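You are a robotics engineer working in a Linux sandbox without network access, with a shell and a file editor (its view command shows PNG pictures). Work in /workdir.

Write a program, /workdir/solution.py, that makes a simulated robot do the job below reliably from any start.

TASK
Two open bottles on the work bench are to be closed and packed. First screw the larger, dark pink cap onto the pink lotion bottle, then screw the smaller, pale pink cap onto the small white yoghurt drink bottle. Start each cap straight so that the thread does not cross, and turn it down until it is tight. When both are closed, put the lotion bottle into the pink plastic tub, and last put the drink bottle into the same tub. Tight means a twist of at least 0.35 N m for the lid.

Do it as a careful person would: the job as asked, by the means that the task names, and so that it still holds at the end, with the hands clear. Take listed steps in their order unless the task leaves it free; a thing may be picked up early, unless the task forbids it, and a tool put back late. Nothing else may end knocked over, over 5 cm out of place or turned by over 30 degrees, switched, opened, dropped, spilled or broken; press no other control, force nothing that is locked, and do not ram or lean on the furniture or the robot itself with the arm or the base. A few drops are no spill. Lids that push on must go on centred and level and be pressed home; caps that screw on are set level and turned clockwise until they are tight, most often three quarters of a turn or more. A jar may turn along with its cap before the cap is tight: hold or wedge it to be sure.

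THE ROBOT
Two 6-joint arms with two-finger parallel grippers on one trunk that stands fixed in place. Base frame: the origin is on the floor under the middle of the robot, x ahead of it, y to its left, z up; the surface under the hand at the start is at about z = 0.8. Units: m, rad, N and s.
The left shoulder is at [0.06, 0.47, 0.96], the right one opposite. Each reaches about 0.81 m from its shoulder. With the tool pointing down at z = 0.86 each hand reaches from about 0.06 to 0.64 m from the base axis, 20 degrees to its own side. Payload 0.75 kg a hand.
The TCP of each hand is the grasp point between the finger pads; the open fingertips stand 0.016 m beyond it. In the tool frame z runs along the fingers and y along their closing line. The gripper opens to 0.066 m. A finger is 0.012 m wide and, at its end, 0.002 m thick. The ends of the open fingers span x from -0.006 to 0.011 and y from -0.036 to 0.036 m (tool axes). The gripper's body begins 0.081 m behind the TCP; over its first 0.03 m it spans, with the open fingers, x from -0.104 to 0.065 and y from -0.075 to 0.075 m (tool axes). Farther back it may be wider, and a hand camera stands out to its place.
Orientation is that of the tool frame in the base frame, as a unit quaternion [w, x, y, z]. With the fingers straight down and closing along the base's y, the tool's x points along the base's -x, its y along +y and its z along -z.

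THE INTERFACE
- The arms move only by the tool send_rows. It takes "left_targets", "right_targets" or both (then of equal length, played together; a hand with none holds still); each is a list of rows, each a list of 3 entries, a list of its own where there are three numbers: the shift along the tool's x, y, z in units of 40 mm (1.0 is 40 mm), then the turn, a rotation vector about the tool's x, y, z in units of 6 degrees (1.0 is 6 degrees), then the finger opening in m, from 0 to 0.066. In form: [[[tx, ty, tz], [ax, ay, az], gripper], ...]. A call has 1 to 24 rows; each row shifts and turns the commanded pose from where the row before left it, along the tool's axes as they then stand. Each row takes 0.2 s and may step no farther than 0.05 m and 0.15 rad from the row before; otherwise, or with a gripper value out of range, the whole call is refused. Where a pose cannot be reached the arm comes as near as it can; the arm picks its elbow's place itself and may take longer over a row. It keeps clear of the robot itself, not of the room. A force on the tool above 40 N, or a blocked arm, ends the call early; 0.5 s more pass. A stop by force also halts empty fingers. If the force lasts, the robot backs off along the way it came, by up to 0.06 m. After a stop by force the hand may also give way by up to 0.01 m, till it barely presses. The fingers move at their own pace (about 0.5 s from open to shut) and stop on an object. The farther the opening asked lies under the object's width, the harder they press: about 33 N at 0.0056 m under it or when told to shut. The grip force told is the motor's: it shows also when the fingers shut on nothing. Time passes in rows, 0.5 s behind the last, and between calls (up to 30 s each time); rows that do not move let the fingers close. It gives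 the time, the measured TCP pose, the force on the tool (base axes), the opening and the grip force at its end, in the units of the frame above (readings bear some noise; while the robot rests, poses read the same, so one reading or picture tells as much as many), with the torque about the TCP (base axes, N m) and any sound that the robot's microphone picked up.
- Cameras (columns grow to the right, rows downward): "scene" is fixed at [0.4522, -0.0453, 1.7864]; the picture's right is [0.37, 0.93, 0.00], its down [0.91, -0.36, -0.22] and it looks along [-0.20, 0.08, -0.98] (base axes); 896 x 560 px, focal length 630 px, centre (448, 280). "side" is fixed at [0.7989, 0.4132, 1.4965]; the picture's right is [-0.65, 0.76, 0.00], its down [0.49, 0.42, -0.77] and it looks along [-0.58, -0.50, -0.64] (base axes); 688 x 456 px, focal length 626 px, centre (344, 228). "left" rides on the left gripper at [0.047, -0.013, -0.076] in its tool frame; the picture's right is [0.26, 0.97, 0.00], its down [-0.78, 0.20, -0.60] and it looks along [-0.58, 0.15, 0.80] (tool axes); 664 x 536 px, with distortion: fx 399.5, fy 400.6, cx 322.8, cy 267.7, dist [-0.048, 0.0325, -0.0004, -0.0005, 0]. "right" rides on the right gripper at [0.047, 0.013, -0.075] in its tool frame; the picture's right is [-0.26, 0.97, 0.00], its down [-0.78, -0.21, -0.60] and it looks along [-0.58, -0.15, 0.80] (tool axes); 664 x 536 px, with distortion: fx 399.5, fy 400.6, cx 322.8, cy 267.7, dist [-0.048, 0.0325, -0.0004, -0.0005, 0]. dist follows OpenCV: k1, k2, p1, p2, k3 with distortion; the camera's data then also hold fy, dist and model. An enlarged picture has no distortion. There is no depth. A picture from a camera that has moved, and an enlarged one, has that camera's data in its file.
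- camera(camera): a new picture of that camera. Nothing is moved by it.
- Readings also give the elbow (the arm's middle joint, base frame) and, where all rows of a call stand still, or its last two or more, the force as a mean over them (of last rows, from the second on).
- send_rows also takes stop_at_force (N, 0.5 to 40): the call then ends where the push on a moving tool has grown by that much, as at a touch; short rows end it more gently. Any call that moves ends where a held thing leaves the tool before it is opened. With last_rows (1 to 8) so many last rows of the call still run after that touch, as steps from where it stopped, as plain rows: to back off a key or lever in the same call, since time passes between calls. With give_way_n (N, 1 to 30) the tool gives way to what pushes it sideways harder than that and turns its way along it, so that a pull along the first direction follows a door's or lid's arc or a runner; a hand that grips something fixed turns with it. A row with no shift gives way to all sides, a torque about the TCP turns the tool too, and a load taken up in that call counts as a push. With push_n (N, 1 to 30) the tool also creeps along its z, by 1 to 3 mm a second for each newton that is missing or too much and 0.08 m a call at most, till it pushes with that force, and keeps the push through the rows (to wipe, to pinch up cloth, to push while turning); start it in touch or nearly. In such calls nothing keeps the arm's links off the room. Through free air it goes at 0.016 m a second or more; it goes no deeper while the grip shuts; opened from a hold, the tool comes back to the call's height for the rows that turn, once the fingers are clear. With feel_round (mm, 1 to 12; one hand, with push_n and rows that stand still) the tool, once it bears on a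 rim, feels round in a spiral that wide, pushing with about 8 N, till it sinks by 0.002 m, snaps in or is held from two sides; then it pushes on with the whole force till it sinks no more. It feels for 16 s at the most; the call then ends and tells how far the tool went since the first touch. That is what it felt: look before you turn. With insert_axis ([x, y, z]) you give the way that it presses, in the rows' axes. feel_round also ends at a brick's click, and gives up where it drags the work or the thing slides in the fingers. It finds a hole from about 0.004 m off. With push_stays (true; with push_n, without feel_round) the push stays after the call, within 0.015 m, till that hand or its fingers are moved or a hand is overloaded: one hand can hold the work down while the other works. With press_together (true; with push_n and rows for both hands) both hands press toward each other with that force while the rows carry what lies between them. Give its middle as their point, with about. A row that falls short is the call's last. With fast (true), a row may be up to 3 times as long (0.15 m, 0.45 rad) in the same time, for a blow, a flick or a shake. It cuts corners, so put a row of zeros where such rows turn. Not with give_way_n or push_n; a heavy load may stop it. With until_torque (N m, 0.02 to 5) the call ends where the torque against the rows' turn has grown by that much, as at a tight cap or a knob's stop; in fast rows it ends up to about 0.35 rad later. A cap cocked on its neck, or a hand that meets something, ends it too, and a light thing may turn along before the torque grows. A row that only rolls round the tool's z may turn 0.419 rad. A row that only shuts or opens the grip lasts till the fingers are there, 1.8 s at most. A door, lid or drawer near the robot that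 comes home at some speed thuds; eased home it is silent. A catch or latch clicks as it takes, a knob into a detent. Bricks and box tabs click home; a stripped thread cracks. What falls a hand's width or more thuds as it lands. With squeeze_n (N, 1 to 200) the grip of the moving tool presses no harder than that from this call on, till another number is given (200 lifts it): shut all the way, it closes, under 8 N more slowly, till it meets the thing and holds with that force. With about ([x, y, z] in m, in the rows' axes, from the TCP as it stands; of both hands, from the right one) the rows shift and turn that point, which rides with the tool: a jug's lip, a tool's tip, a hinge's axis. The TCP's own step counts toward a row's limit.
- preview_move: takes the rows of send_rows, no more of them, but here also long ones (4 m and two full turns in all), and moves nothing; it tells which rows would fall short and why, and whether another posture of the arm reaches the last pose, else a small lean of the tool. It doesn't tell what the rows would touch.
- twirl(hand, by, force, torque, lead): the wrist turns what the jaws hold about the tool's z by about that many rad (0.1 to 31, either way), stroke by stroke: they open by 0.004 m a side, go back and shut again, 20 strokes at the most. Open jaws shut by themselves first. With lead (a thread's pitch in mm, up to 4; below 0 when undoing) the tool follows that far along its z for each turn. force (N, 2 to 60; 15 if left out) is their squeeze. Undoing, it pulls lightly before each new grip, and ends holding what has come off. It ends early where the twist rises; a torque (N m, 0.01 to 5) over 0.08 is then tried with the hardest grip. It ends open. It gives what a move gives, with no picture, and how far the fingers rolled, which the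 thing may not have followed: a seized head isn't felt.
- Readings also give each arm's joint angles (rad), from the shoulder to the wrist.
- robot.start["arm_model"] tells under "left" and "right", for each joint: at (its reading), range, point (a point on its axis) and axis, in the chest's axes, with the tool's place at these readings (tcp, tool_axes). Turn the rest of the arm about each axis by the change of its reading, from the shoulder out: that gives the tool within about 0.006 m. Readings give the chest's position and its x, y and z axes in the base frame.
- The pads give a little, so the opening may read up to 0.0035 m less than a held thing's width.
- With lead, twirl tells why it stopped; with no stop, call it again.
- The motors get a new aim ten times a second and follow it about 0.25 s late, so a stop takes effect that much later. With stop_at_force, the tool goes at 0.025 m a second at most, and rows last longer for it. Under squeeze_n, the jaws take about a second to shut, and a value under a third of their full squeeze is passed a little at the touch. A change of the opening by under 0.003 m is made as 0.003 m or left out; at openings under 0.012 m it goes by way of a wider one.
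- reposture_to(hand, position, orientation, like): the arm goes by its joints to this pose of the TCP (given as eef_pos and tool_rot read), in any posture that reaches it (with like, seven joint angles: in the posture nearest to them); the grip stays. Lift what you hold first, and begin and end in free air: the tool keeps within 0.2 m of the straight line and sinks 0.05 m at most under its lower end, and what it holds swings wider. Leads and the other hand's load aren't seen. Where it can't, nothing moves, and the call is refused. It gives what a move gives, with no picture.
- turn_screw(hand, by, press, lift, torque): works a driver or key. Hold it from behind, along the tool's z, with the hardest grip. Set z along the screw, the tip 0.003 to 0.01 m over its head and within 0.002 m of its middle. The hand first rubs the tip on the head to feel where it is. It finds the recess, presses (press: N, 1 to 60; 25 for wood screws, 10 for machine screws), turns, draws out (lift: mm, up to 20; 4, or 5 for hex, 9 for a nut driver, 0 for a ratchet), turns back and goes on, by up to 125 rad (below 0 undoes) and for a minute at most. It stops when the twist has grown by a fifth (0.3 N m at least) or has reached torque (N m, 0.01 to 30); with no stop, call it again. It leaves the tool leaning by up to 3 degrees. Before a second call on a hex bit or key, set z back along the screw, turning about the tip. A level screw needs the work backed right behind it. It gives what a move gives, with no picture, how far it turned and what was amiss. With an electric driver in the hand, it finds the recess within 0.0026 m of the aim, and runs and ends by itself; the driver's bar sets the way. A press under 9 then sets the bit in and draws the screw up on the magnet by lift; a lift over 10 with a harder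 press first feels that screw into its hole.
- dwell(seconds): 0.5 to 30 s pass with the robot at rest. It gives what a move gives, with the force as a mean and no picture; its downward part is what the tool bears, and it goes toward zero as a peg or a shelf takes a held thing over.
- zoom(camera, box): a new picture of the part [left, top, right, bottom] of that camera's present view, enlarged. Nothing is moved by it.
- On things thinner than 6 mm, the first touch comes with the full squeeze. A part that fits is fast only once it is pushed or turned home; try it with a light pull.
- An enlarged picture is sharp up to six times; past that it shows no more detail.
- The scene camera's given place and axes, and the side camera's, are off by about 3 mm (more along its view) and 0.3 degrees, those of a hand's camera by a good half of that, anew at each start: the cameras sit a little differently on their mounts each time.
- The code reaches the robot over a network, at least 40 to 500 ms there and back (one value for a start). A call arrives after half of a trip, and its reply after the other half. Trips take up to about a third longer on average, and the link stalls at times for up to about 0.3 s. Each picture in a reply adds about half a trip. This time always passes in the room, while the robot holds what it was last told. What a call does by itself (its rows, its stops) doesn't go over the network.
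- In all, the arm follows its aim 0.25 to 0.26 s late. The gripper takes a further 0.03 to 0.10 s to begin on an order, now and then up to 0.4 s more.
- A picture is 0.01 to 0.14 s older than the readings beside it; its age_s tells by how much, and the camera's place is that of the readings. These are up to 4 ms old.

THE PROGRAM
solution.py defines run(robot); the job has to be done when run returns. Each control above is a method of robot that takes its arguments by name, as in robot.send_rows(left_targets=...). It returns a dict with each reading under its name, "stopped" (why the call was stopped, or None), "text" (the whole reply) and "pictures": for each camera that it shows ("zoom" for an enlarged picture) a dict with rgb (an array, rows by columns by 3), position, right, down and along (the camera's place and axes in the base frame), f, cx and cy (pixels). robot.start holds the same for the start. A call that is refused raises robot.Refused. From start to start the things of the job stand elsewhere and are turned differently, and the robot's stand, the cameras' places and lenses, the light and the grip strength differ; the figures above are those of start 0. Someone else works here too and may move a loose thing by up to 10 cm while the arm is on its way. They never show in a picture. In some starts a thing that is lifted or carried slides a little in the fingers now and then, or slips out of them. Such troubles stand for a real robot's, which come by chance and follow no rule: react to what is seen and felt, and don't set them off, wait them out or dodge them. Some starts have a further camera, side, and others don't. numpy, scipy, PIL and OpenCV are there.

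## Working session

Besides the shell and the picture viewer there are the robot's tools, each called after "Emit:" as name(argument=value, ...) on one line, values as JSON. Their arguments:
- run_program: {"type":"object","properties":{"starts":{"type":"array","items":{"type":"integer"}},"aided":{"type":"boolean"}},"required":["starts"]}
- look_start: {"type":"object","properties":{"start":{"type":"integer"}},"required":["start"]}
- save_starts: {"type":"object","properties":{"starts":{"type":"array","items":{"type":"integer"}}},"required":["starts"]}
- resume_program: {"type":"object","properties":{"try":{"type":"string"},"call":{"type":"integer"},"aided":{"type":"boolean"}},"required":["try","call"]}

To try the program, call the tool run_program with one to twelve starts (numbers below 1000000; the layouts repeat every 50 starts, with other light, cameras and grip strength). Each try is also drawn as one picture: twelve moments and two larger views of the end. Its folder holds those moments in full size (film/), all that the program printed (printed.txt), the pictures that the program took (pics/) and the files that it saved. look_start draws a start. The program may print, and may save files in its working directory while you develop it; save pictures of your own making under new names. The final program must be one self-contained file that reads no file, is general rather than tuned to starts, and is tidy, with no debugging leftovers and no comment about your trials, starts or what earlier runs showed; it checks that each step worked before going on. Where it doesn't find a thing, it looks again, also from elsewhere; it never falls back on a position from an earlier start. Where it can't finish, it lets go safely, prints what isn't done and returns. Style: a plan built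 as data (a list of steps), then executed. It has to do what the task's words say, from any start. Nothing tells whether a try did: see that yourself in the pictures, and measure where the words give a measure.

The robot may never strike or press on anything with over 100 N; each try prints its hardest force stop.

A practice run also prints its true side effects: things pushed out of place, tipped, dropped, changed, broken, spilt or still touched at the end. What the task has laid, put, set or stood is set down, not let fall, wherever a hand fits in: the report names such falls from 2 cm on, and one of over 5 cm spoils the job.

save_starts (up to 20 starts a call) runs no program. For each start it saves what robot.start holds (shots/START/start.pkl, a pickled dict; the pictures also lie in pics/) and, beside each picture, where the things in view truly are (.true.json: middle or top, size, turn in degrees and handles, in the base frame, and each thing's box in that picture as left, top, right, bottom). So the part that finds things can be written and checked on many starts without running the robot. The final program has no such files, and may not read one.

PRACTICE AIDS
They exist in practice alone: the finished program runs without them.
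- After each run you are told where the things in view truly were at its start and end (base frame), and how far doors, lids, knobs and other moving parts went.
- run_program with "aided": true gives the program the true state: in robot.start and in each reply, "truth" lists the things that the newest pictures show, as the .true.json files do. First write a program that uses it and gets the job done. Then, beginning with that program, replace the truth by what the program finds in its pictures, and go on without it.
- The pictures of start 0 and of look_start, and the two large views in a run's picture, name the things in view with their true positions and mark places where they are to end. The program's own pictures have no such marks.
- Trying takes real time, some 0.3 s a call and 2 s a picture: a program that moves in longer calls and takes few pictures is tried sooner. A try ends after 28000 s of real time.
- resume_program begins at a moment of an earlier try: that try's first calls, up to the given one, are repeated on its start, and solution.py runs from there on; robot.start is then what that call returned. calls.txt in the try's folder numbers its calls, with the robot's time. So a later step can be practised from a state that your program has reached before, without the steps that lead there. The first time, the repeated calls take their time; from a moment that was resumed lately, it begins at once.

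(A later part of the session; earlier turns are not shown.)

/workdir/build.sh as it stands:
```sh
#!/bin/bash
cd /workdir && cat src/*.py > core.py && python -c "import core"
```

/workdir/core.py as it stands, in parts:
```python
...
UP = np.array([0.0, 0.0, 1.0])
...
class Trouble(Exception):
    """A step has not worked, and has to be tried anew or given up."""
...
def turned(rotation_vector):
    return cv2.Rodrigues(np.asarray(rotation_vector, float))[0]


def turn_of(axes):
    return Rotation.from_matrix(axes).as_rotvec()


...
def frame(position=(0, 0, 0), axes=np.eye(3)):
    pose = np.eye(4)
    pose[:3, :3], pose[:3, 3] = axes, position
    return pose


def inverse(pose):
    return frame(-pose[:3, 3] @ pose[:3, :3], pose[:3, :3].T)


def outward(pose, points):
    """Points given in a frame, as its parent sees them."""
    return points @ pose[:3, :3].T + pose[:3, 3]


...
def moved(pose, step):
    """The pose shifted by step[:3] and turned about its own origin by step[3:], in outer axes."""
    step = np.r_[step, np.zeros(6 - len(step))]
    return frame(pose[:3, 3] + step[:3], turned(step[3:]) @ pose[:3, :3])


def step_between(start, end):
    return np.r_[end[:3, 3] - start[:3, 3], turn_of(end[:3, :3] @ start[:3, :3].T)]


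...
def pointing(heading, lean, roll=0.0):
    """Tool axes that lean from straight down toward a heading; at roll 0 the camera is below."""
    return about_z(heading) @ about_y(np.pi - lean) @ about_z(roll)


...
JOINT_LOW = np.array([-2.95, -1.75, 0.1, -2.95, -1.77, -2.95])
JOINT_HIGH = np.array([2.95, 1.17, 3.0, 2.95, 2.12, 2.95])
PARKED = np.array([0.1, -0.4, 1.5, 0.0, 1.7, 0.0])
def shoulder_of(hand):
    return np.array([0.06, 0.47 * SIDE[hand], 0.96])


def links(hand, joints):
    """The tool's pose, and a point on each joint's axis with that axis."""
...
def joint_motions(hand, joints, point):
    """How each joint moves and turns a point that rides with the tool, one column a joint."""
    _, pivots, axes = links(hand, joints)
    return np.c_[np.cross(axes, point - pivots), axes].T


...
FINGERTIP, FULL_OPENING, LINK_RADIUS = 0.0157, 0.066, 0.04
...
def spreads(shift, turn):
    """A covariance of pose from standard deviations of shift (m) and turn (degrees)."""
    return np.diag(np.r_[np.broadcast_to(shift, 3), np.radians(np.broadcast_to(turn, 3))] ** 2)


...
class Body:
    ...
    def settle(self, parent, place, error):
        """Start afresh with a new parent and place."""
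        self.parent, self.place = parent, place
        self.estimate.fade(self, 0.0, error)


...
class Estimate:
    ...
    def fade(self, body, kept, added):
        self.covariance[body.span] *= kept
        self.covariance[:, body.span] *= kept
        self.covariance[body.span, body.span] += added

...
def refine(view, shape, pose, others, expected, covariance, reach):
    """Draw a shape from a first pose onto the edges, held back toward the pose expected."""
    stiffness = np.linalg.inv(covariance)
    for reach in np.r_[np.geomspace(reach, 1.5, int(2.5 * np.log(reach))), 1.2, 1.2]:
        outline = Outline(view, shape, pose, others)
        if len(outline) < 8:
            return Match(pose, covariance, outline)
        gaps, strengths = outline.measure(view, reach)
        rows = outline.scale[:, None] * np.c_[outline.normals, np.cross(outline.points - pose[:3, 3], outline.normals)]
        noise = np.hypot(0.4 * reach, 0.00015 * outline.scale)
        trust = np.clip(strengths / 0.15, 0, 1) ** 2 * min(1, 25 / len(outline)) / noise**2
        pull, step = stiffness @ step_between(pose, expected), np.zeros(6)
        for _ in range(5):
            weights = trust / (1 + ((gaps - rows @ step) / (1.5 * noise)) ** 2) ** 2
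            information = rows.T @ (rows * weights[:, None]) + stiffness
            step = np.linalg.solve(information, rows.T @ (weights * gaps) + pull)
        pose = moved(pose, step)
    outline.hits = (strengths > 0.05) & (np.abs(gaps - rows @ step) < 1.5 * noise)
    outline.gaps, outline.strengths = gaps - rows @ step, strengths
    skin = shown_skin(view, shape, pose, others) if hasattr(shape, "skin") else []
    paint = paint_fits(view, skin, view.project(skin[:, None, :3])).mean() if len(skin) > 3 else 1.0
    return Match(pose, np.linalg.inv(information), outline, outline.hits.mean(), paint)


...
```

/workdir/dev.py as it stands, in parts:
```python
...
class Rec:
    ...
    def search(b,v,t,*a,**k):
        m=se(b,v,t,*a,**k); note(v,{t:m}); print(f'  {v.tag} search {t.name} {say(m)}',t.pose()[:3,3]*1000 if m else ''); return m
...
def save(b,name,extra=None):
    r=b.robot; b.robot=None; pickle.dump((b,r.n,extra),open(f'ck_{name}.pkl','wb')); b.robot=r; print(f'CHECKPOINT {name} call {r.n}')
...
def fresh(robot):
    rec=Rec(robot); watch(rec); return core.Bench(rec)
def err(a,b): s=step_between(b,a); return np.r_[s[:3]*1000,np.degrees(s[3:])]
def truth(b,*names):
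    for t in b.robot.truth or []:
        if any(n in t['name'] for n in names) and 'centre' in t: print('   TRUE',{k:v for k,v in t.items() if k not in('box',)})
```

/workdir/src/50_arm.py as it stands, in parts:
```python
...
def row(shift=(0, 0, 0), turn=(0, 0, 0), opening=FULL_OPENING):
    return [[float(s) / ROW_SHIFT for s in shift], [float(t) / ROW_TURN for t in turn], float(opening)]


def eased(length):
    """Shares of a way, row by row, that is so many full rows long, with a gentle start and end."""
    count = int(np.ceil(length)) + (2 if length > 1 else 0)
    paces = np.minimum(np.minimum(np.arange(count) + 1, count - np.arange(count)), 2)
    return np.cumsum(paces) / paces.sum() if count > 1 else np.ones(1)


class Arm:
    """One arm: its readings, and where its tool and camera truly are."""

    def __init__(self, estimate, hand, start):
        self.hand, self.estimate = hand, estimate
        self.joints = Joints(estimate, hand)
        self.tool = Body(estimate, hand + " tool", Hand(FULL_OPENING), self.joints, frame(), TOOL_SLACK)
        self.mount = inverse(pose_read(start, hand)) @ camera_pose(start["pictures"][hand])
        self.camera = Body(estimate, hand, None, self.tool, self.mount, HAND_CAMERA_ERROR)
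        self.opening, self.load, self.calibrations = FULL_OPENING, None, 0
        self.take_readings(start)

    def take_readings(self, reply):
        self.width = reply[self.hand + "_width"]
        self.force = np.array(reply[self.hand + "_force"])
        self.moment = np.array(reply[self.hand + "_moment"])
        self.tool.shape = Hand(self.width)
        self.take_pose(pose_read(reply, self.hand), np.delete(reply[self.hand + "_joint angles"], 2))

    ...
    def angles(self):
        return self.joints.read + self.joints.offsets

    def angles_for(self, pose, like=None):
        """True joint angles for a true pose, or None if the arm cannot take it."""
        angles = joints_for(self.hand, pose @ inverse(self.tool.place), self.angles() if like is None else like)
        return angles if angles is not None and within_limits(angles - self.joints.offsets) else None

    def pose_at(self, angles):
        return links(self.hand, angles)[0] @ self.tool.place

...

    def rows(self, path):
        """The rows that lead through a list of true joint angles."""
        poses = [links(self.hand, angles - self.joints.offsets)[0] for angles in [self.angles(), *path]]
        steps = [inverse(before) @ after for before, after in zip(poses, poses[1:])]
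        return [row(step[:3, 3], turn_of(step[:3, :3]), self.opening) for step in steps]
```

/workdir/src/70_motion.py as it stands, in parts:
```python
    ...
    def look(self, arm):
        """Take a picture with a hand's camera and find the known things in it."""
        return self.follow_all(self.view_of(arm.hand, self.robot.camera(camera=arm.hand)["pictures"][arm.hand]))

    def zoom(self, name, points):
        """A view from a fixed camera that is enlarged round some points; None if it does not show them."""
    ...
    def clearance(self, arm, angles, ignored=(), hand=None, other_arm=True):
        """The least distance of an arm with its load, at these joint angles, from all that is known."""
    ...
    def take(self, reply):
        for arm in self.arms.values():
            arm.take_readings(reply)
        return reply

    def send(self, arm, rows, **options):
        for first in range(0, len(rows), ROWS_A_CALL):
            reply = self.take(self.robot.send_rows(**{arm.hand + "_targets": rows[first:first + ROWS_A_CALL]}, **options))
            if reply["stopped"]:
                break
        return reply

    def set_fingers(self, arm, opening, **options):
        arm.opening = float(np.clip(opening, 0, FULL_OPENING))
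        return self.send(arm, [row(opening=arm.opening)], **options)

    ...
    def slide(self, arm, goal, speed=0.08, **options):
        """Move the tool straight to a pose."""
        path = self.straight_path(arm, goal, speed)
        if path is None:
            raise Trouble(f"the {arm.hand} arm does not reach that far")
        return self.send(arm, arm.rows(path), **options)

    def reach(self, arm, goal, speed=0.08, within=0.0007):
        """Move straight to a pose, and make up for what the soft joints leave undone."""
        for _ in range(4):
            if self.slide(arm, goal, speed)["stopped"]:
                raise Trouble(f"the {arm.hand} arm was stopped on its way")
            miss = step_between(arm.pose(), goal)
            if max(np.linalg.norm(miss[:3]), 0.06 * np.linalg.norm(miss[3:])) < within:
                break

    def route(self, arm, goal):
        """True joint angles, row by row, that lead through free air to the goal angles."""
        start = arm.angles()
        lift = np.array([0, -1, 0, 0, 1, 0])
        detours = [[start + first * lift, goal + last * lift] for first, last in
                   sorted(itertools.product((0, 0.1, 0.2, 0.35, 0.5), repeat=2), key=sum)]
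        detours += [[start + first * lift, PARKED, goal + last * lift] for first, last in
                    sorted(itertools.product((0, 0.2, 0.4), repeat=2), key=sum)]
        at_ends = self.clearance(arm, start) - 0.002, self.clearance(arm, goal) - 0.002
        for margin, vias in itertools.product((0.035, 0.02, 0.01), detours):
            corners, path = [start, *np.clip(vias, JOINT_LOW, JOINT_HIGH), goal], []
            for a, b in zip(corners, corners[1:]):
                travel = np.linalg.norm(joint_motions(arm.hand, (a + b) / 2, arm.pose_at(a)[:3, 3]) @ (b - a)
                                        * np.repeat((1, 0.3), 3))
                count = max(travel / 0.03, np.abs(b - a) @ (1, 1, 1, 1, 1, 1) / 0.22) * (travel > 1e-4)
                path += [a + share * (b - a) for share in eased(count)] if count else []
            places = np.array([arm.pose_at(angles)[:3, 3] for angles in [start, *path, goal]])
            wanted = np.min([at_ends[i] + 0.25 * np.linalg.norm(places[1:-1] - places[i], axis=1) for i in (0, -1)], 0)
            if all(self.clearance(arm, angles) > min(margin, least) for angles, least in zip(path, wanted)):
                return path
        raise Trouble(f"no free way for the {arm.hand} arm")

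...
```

```bash
cd /workdir && python - <<'EOF'
s=open('src/50_arm.py').read()
i=s.index("    def rows(self, path):")
s=s[:i]+'''    def softness(self, joints):
        """How far the command must lead each joint against gravity, and against friction."""
        tool, pivots, _ = links(self.hand, joints)
        wrist, tip = (np.linalg.norm((point - pivots[0])[:2]) for point in (pivots[3], tool[:3, 3]))
        shoulder = 0.035 * wrist + 0.02 * tip - 0.003
        return (np.array([0, -shoulder, -0.007, 0, -0.025 * (tip - wrist), 0]),
                np.array([0.0025, 0.005 + 0.45 * shoulder, 0.0075, 0.003, 0.004, 0.003]))

    def rows(self, path):
        """The rows that lead through a list of true joint angles, with the lead that the soft joints need."""
        joints = np.array([self.angles(), *path]) - self.joints.offsets
        lead, aims = self.aim - joints[0] - self.softness(joints[0])[0], [self.aim]
        for i in range(1, len(joints)):
            gravity, friction = self.softness(joints[i])
            way = joints[min(i + 2, len(joints) - 1)] - joints[i - 1]
            sense = np.sign(way) * (np.abs(way) > 0.0006)
            lead = np.where(sense, sense * np.maximum(friction, sense * lead * (np.abs(way) < 0.02)), lead)
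            aims.append(joints[i] + gravity + lead)
        rows = []
        for before, after in zip(aims, aims[1:]):
            size = step_between(links(self.hand, before)[0], links(self.hand, after)[0]).reshape(2, 3)
            parts = int((np.linalg.norm(size, axis=1) / (0.045, 0.135)).max()) + 1
            poses = [links(self.hand, aim)[0] for aim in np.linspace(before, after, parts + 1)]
            steps = [inverse(a) @ b for a, b in zip(poses, poses[1:])]
            rows += [row(step[:3, 3], turn_of(step[:3, :3]), self.opening) for step in steps]
        return rows, aims[-1]

    def note_move(self, before, aim):
        """After a free move, each joint that has gone the way it was led sits at its friction's limit."""
        gravity, friction = self.softness(self.joints.read)
        lead, gone = aim - self.joints.read - gravity, self.joints.read - before
        self.aim = np.where(gone * np.sign(lead) > 0.004, self.joints.read + gravity + np.sign(lead) * friction, aim)


'''
s=s.replace("        self.take_readings(start)\n","        self.take_readings(start)\n        self.aim = self.joints.read\n")
open('src/50_arm.py','w').write(s)
s=open('src/70_motion.py').read()
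s=s.replace('''            if reply["stopped"]:
                break
        return reply
''','''            if reply["stopped"] or "out of reach" in reply["text"]:
                arm.aim = arm.joints.read
                return reply["stopped"] or "out of reach"
        return None

    def drive(self, arm, path, **options):
        """Move through a list of true joint angles; tells why the arm stopped, if it did."""
        before, (rows, aim) = arm.joints.read, arm.rows(path)
        stopped = self.send(arm, rows, **options)
        if not stopped:
            arm.note_move(before, aim)
        return stopped

    def reposture(self, arm, angles):
        """Move by the joints, as is needed where the wrist straightens on the way."""
        joints = angles - arm.joints.offsets
        aim = joints + arm.softness(joints)[0]
        pose = links(arm.hand, aim)[0]
        x, y, z, w = Rotation.from_matrix(pose[:3, :3]).as_quat()
        reply = self.take(self.robot.reposture_to(hand=arm.hand, position=pose[:3, 3].tolist(),
                                                  orientation=[w, x, y, z], like=np.insert(aim, 2, 0).tolist()))
        arm.aim = arm.joints.read if reply["stopped"] else aim
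        return reply["stopped"]
''')
s=s.replace("        return self.send(arm, arm.rows(path), **options)","        return self.drive(arm, path, **options)")
s=s.replace('''        for _ in range(4):
            if self.slide(arm, goal, speed)["stopped"]:''','''        for _ in range(5):
            if self.slide(arm, goal, speed):''')
i=s.index("    def route(self")
s=s[:i]+'''    def leg(self, arm, start, end):
        """True joint angles, row by row, evenly from one posture to another."""
        sweep = joint_motions(arm.hand, (start + end) / 2, arm.pose_at(start)[:3, 3]) @ (end - start)
        length = max(np.linalg.norm(sweep * np.repeat((1, 0.3), 3)) / 0.03, np.abs(end - start).sum() / 0.22)
        return [start + share * (end - start) for share in eased(length)] if length > 0.01 else []

    def route(self, arm, goal):
        """Legs that lead through free air to the goal angles, over things where need be."""
        start, lift = arm.angles(), np.array([0, -1, 0, 0, 1, 0])
        lifts = sorted(itertools.product((0, 0.1, 0.2, 0.35, 0.5), repeat=2), key=sum)
        detours = [[start + first * lift, *between, goal + last * lift]
                   for between in ([], [PARKED]) for first, last in lifts]
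        ends = [(arm.pose_at(angles)[:3, 3], self.clearance(arm, angles) - 0.002) for angles in (start, goal)]

        def free(angles, margin):
            place = arm.pose_at(angles)[:3, 3]
            return self.clearance(arm, angles) > min(margin, *(room + 0.25 * np.linalg.norm(place - end)
                                                               for end, room in ends))

        for margin, vias in itertools.product((0.04, 0.025, 0.012), detours):
            corners = [start, *np.clip(vias, JOINT_LOW, JOINT_HIGH), goal]
            legs = [self.leg(arm, a, b) for a, b in zip(corners, corners[1:])]
            if all(free(angles, margin) for leg in legs for angles in leg):
                return [leg for leg in legs if leg]
        raise Trouble(f"no free way for the {arm.hand} arm")

    def travel(self, arm, goal):
        """Go through free air to the goal angles."""
        for _ in range(4):
            for leg in self.route(arm, goal):
                wrist = np.array([arm.angles(), *leg])[:, 4] - arm.joints.offsets[4]
                straightens = wrist.min() < 0.15 and wrist.max() > -0.15
                if self.reposture(arm, leg[-1]) if straightens else self.drive(arm, leg):
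                    break
            if np.abs(step_between(arm.pose(), arm.pose_at(goal)) * np.repeat((1, 0.15), 3)).max() < 0.018:
                return
        raise Trouble(f"the {arm.hand} arm does not get where it should")


'''
open('src/70_motion.py','w').write(s)
EOF
./build.sh
cat > solution.py <<'EOF'
import sys; sys.path.insert(0,'/workdir')
from dev import *
def run(robot):
    b=fresh(robot); rng=np.random.default_rng(0); out=open('res.txt','w')
    for a in b.arms.values(): b.travel(a,PARKED)
    a=b.arms['left']; s=1
    for name,T in (('near',frame((0.3,0.25*s,1.02),pointing(-0.7*s,0,-0.6*s))),('far',frame((0.33,0.03*s,1.0),pointing(-1.0*s,0,0))),('level',frame((0.33,-0.1*s,1.03),pointing(-1.1*s,1.4,0)))):
        b.travel(a,a.angles_for(T)); print(name,err(a.pose(),T),file=out)
        for d in ((0,0,0),(0,0,-30),(0,0,2),(2,0,0),(-1,2,-2),(0,0,-10),(0,0,20)):
            T=moved(T,np.array(d)/1000); E=[]
            for i in range(5): b.slide(a,T); E.append(np.linalg.norm(err(a.pose(),T)[:3]))
            print('  ',d,np.round(E,1),err(a.pose(),T),file=out)
    b.travel(a,PARKED); out.close()
EOF
```

```text
(no output)
```

Emit:
run_program(starts=[1], aided=true)

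```text
start 1: the program ran to its end; ended at 131 s after 112 calls; force stops 0; side effects: none; picture: runs/013_start1/film.png
truly, at the start (base frame, m): lotion bottle middle [0.425, -0.037, 0.858], turned -82.0 degrees; yoghurt drink middle [0.428, -0.135, 0.851], turned 75.0 degrees; pink strainer tub top [0.538, -0.164, 0.804], turned -92.0 degrees; lid middle [0.3, -0.2, 0.805], turned -90.0 degrees; lid middle [0.3, 0.18, 0.81], turned -90.0 degrees; pink strainer tub middle [0.538, -0.164, 0.876], turned -92.0 degrees
truly, at the end (base frame, m): lotion bottle middle [0.425, -0.037, 0.858], turned -82.0 degrees; yoghurt drink middle [0.428, -0.135, 0.851], turned 75.0 degrees; pink strainer tub top [0.538, -0.164, 0.804], turned -92.0 degrees; takeaway cup middle [0.53, -0.49, 0.848], turned -90.0 degrees; stiff noodle dough bar middle [0.5, 0.31, 0.821], turned -86.0 degrees; noodle press crank middle [0.67, 0.463, 0.915], turned to 0.0 degrees (shut 0.0, open 360.0)
truly, parts that move: noodle press crank turns from 0 (shut) to 360 (open) degrees: 0 at the start, 0 to 0 on the way, 0 at the end; cake press lever turns from 0 (shut) to 44 (open) degrees: -0 at the start, -0 to -0 on the way, -0 at the end; cup sealer power switch turns from -10 (shut) to 10 (open) degrees: -10 at the start, -10 to -10 on the way, -10 at the end; cup sealer lever turns from 0 (shut) to 44 (open) degrees: -0 at the start, -0 to -0 on the way, -0 at the end
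```

```bash
cd /workdir && for d in runs/013*; do echo $d; cat $d/res.txt; done
```

```text
runs/013_start1
near [ 4.12  3.81  7.4  -0.11 -2.04 -0.27]
   (0, 0, 0) [1.5 0.5 0.7 0.5 0.6] [-0.1  -0.21 -0.6   0.01  0.12  0.  ]
   (0, 0, -30) [1.  0.9 1.8 0.5 1.9] [-0.41 -0.8  -1.7  -0.11  0.11  0.11]
   (0, 0, 2) [1.1 0.8 1.1 1.  0.9] [-0.3  -0.7  -0.49 -0.21  0.24  0.21]
   (2, 0, 0) [2.  0.8 0.6 0.8 0.9] [-0.82 -0.3  -0.2  -0.09  0.33 -0.11]
   (-1, 2, -2) [1.1 1.2 1.5 0.5 0.7] [-0.6  -0.09 -0.39  0.33  0.01  0.2 ]
   (0, 0, -10) [2.2 0.5 1.2 2.  1. ] [ 0.42 -0.9  -0.09 -0.01 -0.19 -0.14]
   (0, 0, 20) [2.8 0.9 0.9 1.3 1.8] [ 1.3   0.    1.3  -0.14 -0.33  0.23]
far [-2.32  0.63  3.   -0.21  0.35  0.16]
   (0, 0, 0) [0.2 1.7 0.2 1.  2.1] [-0.18 -0.02 -2.09  0.13 -0.04 -0.1 ]
   (0, 0, -30) [2.1 1.3 1.2 0.8 2.2] [-0.39 -0.39  2.09 -0.23 -0.14  0.05]
   (0, 0, 2) [1.2 1.4 0.7 2.2 1.9] [ 0.02 -0.02 -1.88  0.08  0.14  0.15]
   (2, 0, 0) [1.1 1.2 1.3 1.5 2. ] [ 0.81 -0.51 -1.7  -0.01 -0.23  0.03]
   (-1, 2, -2) [1.6 0.4 1.6 2.8 1.1] [ 0.88  0.34  0.48 -0.07 -0.28  0.05]
   (0, 0, -10) [1.1 2.1 1.1 2.  4.4] [ 0.61  1.69 -3.99  0.33 -0.14  0.05]
   (0, 0, 20) [5.2 1.6 2.7 1.2 1.1] [-0.49  0.68  0.72  0.19  0.08 -0.11]
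level [  2.41  -2.5  -10.5    1.02   0.55   0.12]
   (0, 0, 0) [4.1 0.9 1.5 1.7 2. ] [-0.6  -0.77  1.7  -0.09  0.18  0.11]
   (0, 0, -30) [8.2 1.7 2.1 2.4 1.6] [ 0.09 -0.2  -1.6   0.14  0.17  0.39]
   (0, 0, 2) [2.  0.9 0.3 1.8 2.1] [-0.3  -0.39 -1.99  0.26 -0.29 -0.39]
   (2, 0, 0) [0.6 0.8 1.6 1.3 0.8] [ 0.33  0.3   0.71 -0.01 -0.31 -0.15]
   (-1, 2, -2) [0.3 1.2 2.  1.6 1.8] [ 0.69  0.28  1.61 -0.27 -0.21  0.24]
   (0, 0, -10) [1.1 1.8 3.2 1.6 1.5] [-0.33 -1.2   0.9  -0.29 -0.22  0.06]
   (0, 0, 20) [5.6 1.  1.6 1.  0.7] [-0.39  0.37  0.4   0.11 -0.03  0.04]
```

```bash
cd /workdir && python - <<'EOF'
s=open('src/70_motion.py').read()
i=s.index("    def reach(self"); j=s.index("    def leg(self")
s=s[:i]+'''    def reach(self, arm, goal, speed=0.08, leeway=1.0):
        """Move straight to a pose, and make up for what the soft joints leave undone."""
        for _ in range(5):
            if self.slide(arm, goal, speed):
                raise Trouble(f"the {arm.hand} arm was stopped on its way")
            if off_by(arm.pose(), goal) < leeway:
                break

'''+s[j:]
open('src/70_motion.py','w').write(s)
s=open('src/50_arm.py').read()
s=s.replace('''class Arm:
''','''def off_by(pose, goal):
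    """The miss of a pose, where 1 is about as near as the arm comes."""
    miss = step_between(pose, goal)
    return max(np.linalg.norm(miss[:2]) / 0.0007, abs(miss[2]) / 0.0018, np.linalg.norm(miss[3:]) / 0.01)


class Arm:
''')
open('src/50_arm.py','w').write(s)
EOF
./build.sh
cat > solution.py <<'EOF'
import sys; sys.path.insert(0,'/workdir')
from dev import *
def servo(b,arm,goal,n=3,tag='',lee=1):
    for i in range(n):
        b.reach(arm,goal(),leeway=lee); e0=err(arm.pose(),goal()); b.look(arm); e=err(arm.pose(),goal()); print(tag,'before',e0,'after look',e)
        if off_by(arm.pose(),goal())<1.5*lee: break
def run(robot):
    b=fresh(robot); L,R=b.arms['left'],b.arms['right']; T=b.things
    for a in (L,R): b.travel(a,PARKED)
    v=b.zoom('scene',np.array([(x,y,z) for x in (0.22,0.7) for y in (-0.3,0.3) for z in (0.8,0.9)]))
    for t in T.values(): b.search(v,t)
    cap,bot=T['large cap'],T['lotion bottle']
    p=cap.pose()[:3,3]; az=np.arctan2(*(p-shoulder_of('left'))[1::-1])
    def over(up): ax=pointing(az,0,-0.6); return frame(cap.pose()[:3,3]+UP*(FINGERTIP+0.005+up)-ax[:,0]*0.0005,ax)
    b.travel(L,L.angles_for(over(0.12))); b.look(L)
    b.set_fingers(L,0.056)
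    servo(b,L,lambda:over(0.03),tag='cap',lee=2)
    servo(b,L,lambda:over(0),tag='cap0')
    b.set_fingers(L,0); L.load=cap; print('width',L.width)
    pl=inverse(L.pose())@cap.pose(); pl[1,3]=0
    cap.settle(L.tool,pl,spreads(0.001,1.5)); print(cap.place[:3,3]*1000,np.degrees(cap.place[:2,2]))
    b.look(L); print(cap.place[:3,3]*1000,np.degrees(cap.place[:2,2]))
    b.slide(L,moved(L.pose(),UP*0.14)); b.look(L); print(cap.place[:3,3]*1000,np.degrees(cap.place[:2,2]))
    b.travel(L,L.angles_for(frame((0.27,0.3,1.05),pointing(-0.7,0,-0.6))))
    p=bot.pose()[:3,3]; az=np.arctan2(*(p-shoulder_of('right'))[1::-1])
    b.travel(R,R.angles_for(frame(p+[-0.06,-0.12,0.2],pointing(az,0.3)))); b.look(R)
    def hold(back,up):
        ax=pointing(az,np.radians(80)); return frame(bot.pose()[:3,3]+UP*(0.066+up)-ax[:,2]*(0.005+back),ax)
    b.travel(R,R.angles_for(hold(0.06,0.025))); b.look(R)
    servo(b,R,lambda:hold(0.045,0),tag='hold',lee=2)
    servo(b,R,lambda:hold(0,0),tag='hold0')
    b.set_fingers(R,0); R.load=bot; print('width',R.width)
    b.estimate.fade(bot,1,spreads((0.001,0.001,0.0003),(0.7,0.7,0)))
    b.look(R); truth(b,'lotion'); print(err(bot.pose(),frame()))
    save(b,'held')
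    laz=np.arctan2(*(p-shoulder_of('left'))[1::-1]); print('az',az,laz)
    def on(up,roll=-2.2):
        B=bot.pose(); ax=pointing(laz,0,roll); ax=turned(np.cross(UP,B[:3,2]))@ax
        G=frame((0,0,0),ax); C=G@cap.place; ax=turned(np.cross(C[:3,2],B[:3,2]))@ax
        return frame(outward(B,UP*(0.116+up))-ax@cap.place[:3,3],ax)
    print([b.clearance(L,L.angles_for(on(0,r)),[bot]) for r in np.arange(-2.8,2.9,0.4)])
    b.travel(L,L.angles_for(on(0.04,0))); b.look(L)
    servo(b,L,lambda:on(0.012,0),tag='on')
    b.look(R); print(err(L.pose(),on(0.012,0))); truth(b,'lotion','lid')
    save(b,'above',laz)
EOF
```

```text
(no output)
```

Emit:
run_program(starts=[0], aided=true)

```text
start 0: the program ran to its end; ended at 65 s after 49 calls; force stops 0; side effects: lotion is still touched; lotion/cap is still touched; picture: runs/014_start0/film.png
truly, at the start (base frame, m): lotion bottle middle [0.367, 0.138, 0.858], turned 14.0 degrees; yoghurt drink middle [0.375, -0.056, 0.851], turned 66.0 degrees; pink strainer tub top [0.534, -0.083, 0.804], turned 171.0 degrees; lid middle [0.3, 0.18, 0.81], turned -90.0 degrees; lid middle [0.3, -0.2, 0.805], turned -90.0 degrees; pink strainer tub middle [0.534, -0.083, 0.876], turned 171.0 degrees; stiff noodle dough bar middle [0.5, 0.31, 0.821], turned -86.0 degrees
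truly, at the end (base frame, m): lotion bottle middle [0.368, 0.14, 0.864], turned 14.0 degrees; yoghurt drink middle [0.375, -0.056, 0.851], turned 66.0 degrees; pink strainer tub top [0.534, -0.083, 0.804], turned 171.0 degrees; lid middle [0.368, 0.139, 0.944], turned -121.0 degrees; stiff noodle dough bar middle [0.5, 0.31, 0.821], turned -86.0 degrees; stiff noodle dough bar middle [0.555, 0.31, 0.821], turned -91.0 degrees; pastry board middle [0.57, 0.305, 0.806], turned -90.0 degrees; pink strainer tub middle [0.534, -0.083, 0.876], turned 171.0 degrees; chilled bean paste portion middle [0.63, 0.28, 0.828], turned -90.0 degrees; chilled bean paste portion middle [0.63, 0.33, 0.828], turned -90.0 degrees; lid middle [0.3, -0.2, 0.805], turned -90.0 degrees; cake press lever middle [0.726, 0.12, 0.977], turned to -0.0 degrees (shut 0.0, open 44.0); mung bean cake press middle [0.755, 0.12, 0.85], turned -90.0 degrees; cup sealer power switch middle [0.627, -0.205, 0.817], turned to -10.0 degrees (shut -10.0, open 10.0); noodle press crank middle [0.67, 0.464, 0.915], turned to 0.0 degrees (shut 0.0, open 360.0)
truly, parts that move: pastry tool drawer slides from 0 (shut) to 328 (open) mm: 0 at the start, 0 to 0 on the way, 0 at the end; cake press lever turns from 0 (shut) to 44 (open) degrees: -0 at the start, -0 to -0 on the way, -0 at the end; cup sealer power switch turns from -10 (shut) to 10 (open) degrees: -10 at the start, -10 to -10 on the way, -10 at the end; noodle press crank turns from 0 (shut) to 360 (open) degrees: 0 at the start, 0 to 0 on the way, 0 at the end
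0 tub:0.79/1.00/0.18 dri:0.00/0.00/0.00
  020_right lot:0.68/0.99/0.32
  023_right lot:0.69/0.99/0.64
hold before [-0.64  1.01  1.42  0.1  -0.3   0.34] after look [ 0.43  1.27  1.04  0.07 -0.83  0.35]
  026_right lot:0.78/0.98/0.66
hold0 before [ 0.34  0.4   0.06  0.17  0.3  -0.21] after look [ 1.64  0.24  0.09  0.26  0.01 -0.17]
  029_right lot:0.76/0.98/0.68
hold0 before [ 0.48 -0.24 -0.5   0.04  0.08 -0.17] after look [ 1.57  0.18 -0.61  0.04  0.01 -0.2 ]
  034_right lot:0.76/0.98/0.62
hold0 before [-0.04  0.48  1.65  0.38  0.22  0.28] after look [1.04 1.19 1.64 0.38 0.07 0.29]
width 0.0478
  036_right lot:0.76/0.98/0.51
   TRUE {'name': 'lotion bottle', 'centre': [0.367, 0.138, 0.859], 'size': [0.05, 0.05, 0.116], 'yaw': 14.0, 'tilt': 0, 'foot_top_z': [0.801, 0.917]}
[371.28 137.47 800.49   0.03   0.07   3.12]
CHECKPOINT held call 36
az 1.1013131604983244 -0.8180799639709907
[np.float64(0.017141293216403803), np.float64(0.01019386271838809), np.float64(0.012439338428715805), np.float64(0.009061992738634232), np.float64(0.012760039747226056), np.float64(0.01018601746732314), np.float64(0.010215119070059767), np.float64(0.009353575629286695), np.float64(0.01115112284313277), np.float64(0.026542047148020605), np.float64(0.025966392437000243), np.float64(0.026761627998686987), np.float64(0.012628129042709), np.float64(0.010901483160095836), np.float64(0.01252770600082481)]
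  038_left lar:1.00/0.99/0.69 lot:0.96/0.98/0.48 tub:1.00/1.00/0.32
  040_left lar:0.96/0.98/0.70 lot:0.92/0.99/0.36 tub:0.96/1.00/0.21
on before [ 0.32  0.09  1.55 -0.04 -0.33 -0.2 ] after look [ 0.64 -0.9   0.24 -0.2  -0.2  -0.15]
  046_left lar:0.98/0.99/0.70 lot:0.97/1.00/0.33 tub:0.98/1.00/0.20
on before [-1.01 -0.24 -0.1   0.14  0.12 -0.22] after look [-0.98 -1.03 -1.12 -0.07  0.15 -0.11]
  048_left lar:0.96/0.98/0.69 lot:1.00/1.00/0.33 tub:1.00/1.00/0.21
on before [ 0.06 -0.13  0.32 -0.01 -0.17  0.01] after look [ 0.44 -0.62 -0.68 -0.1  -0.14  0.1 ]
  049_right lot:0.20/0.97/0.46 lar:0.37/0.53/0.37
[ 0.44 -0.62 -0.68 -0.1  -0.14  0.1 ]
   TRUE {'name': 'lotion bottle', 'centre': [0.368, 0.14, 0.864], 'size': [0.05, 0.05, 0.116], 'yaw': 14.0, 'tilt': 1, 'foot_top_z': [0.806, 0.923]}
   TRUE {'name': 'lid', 'centre': [0.368, 0.139, 0.944], 'size': [0.038, 0.038, 0.02], 'yaw': -121.0, 'tilt': 1, 'foot_top_z': [0.934, 0.954]}
   TRUE {'name': 'lid', 'centre': [0.3, -0.2, 0.805], 'size': [0.034, 0.034, 0.01], 'yaw': -90.0, 'tilt': 0, 'foot_top_z': [0.8, 0.81]}
CHECKPOINT above call 49
```

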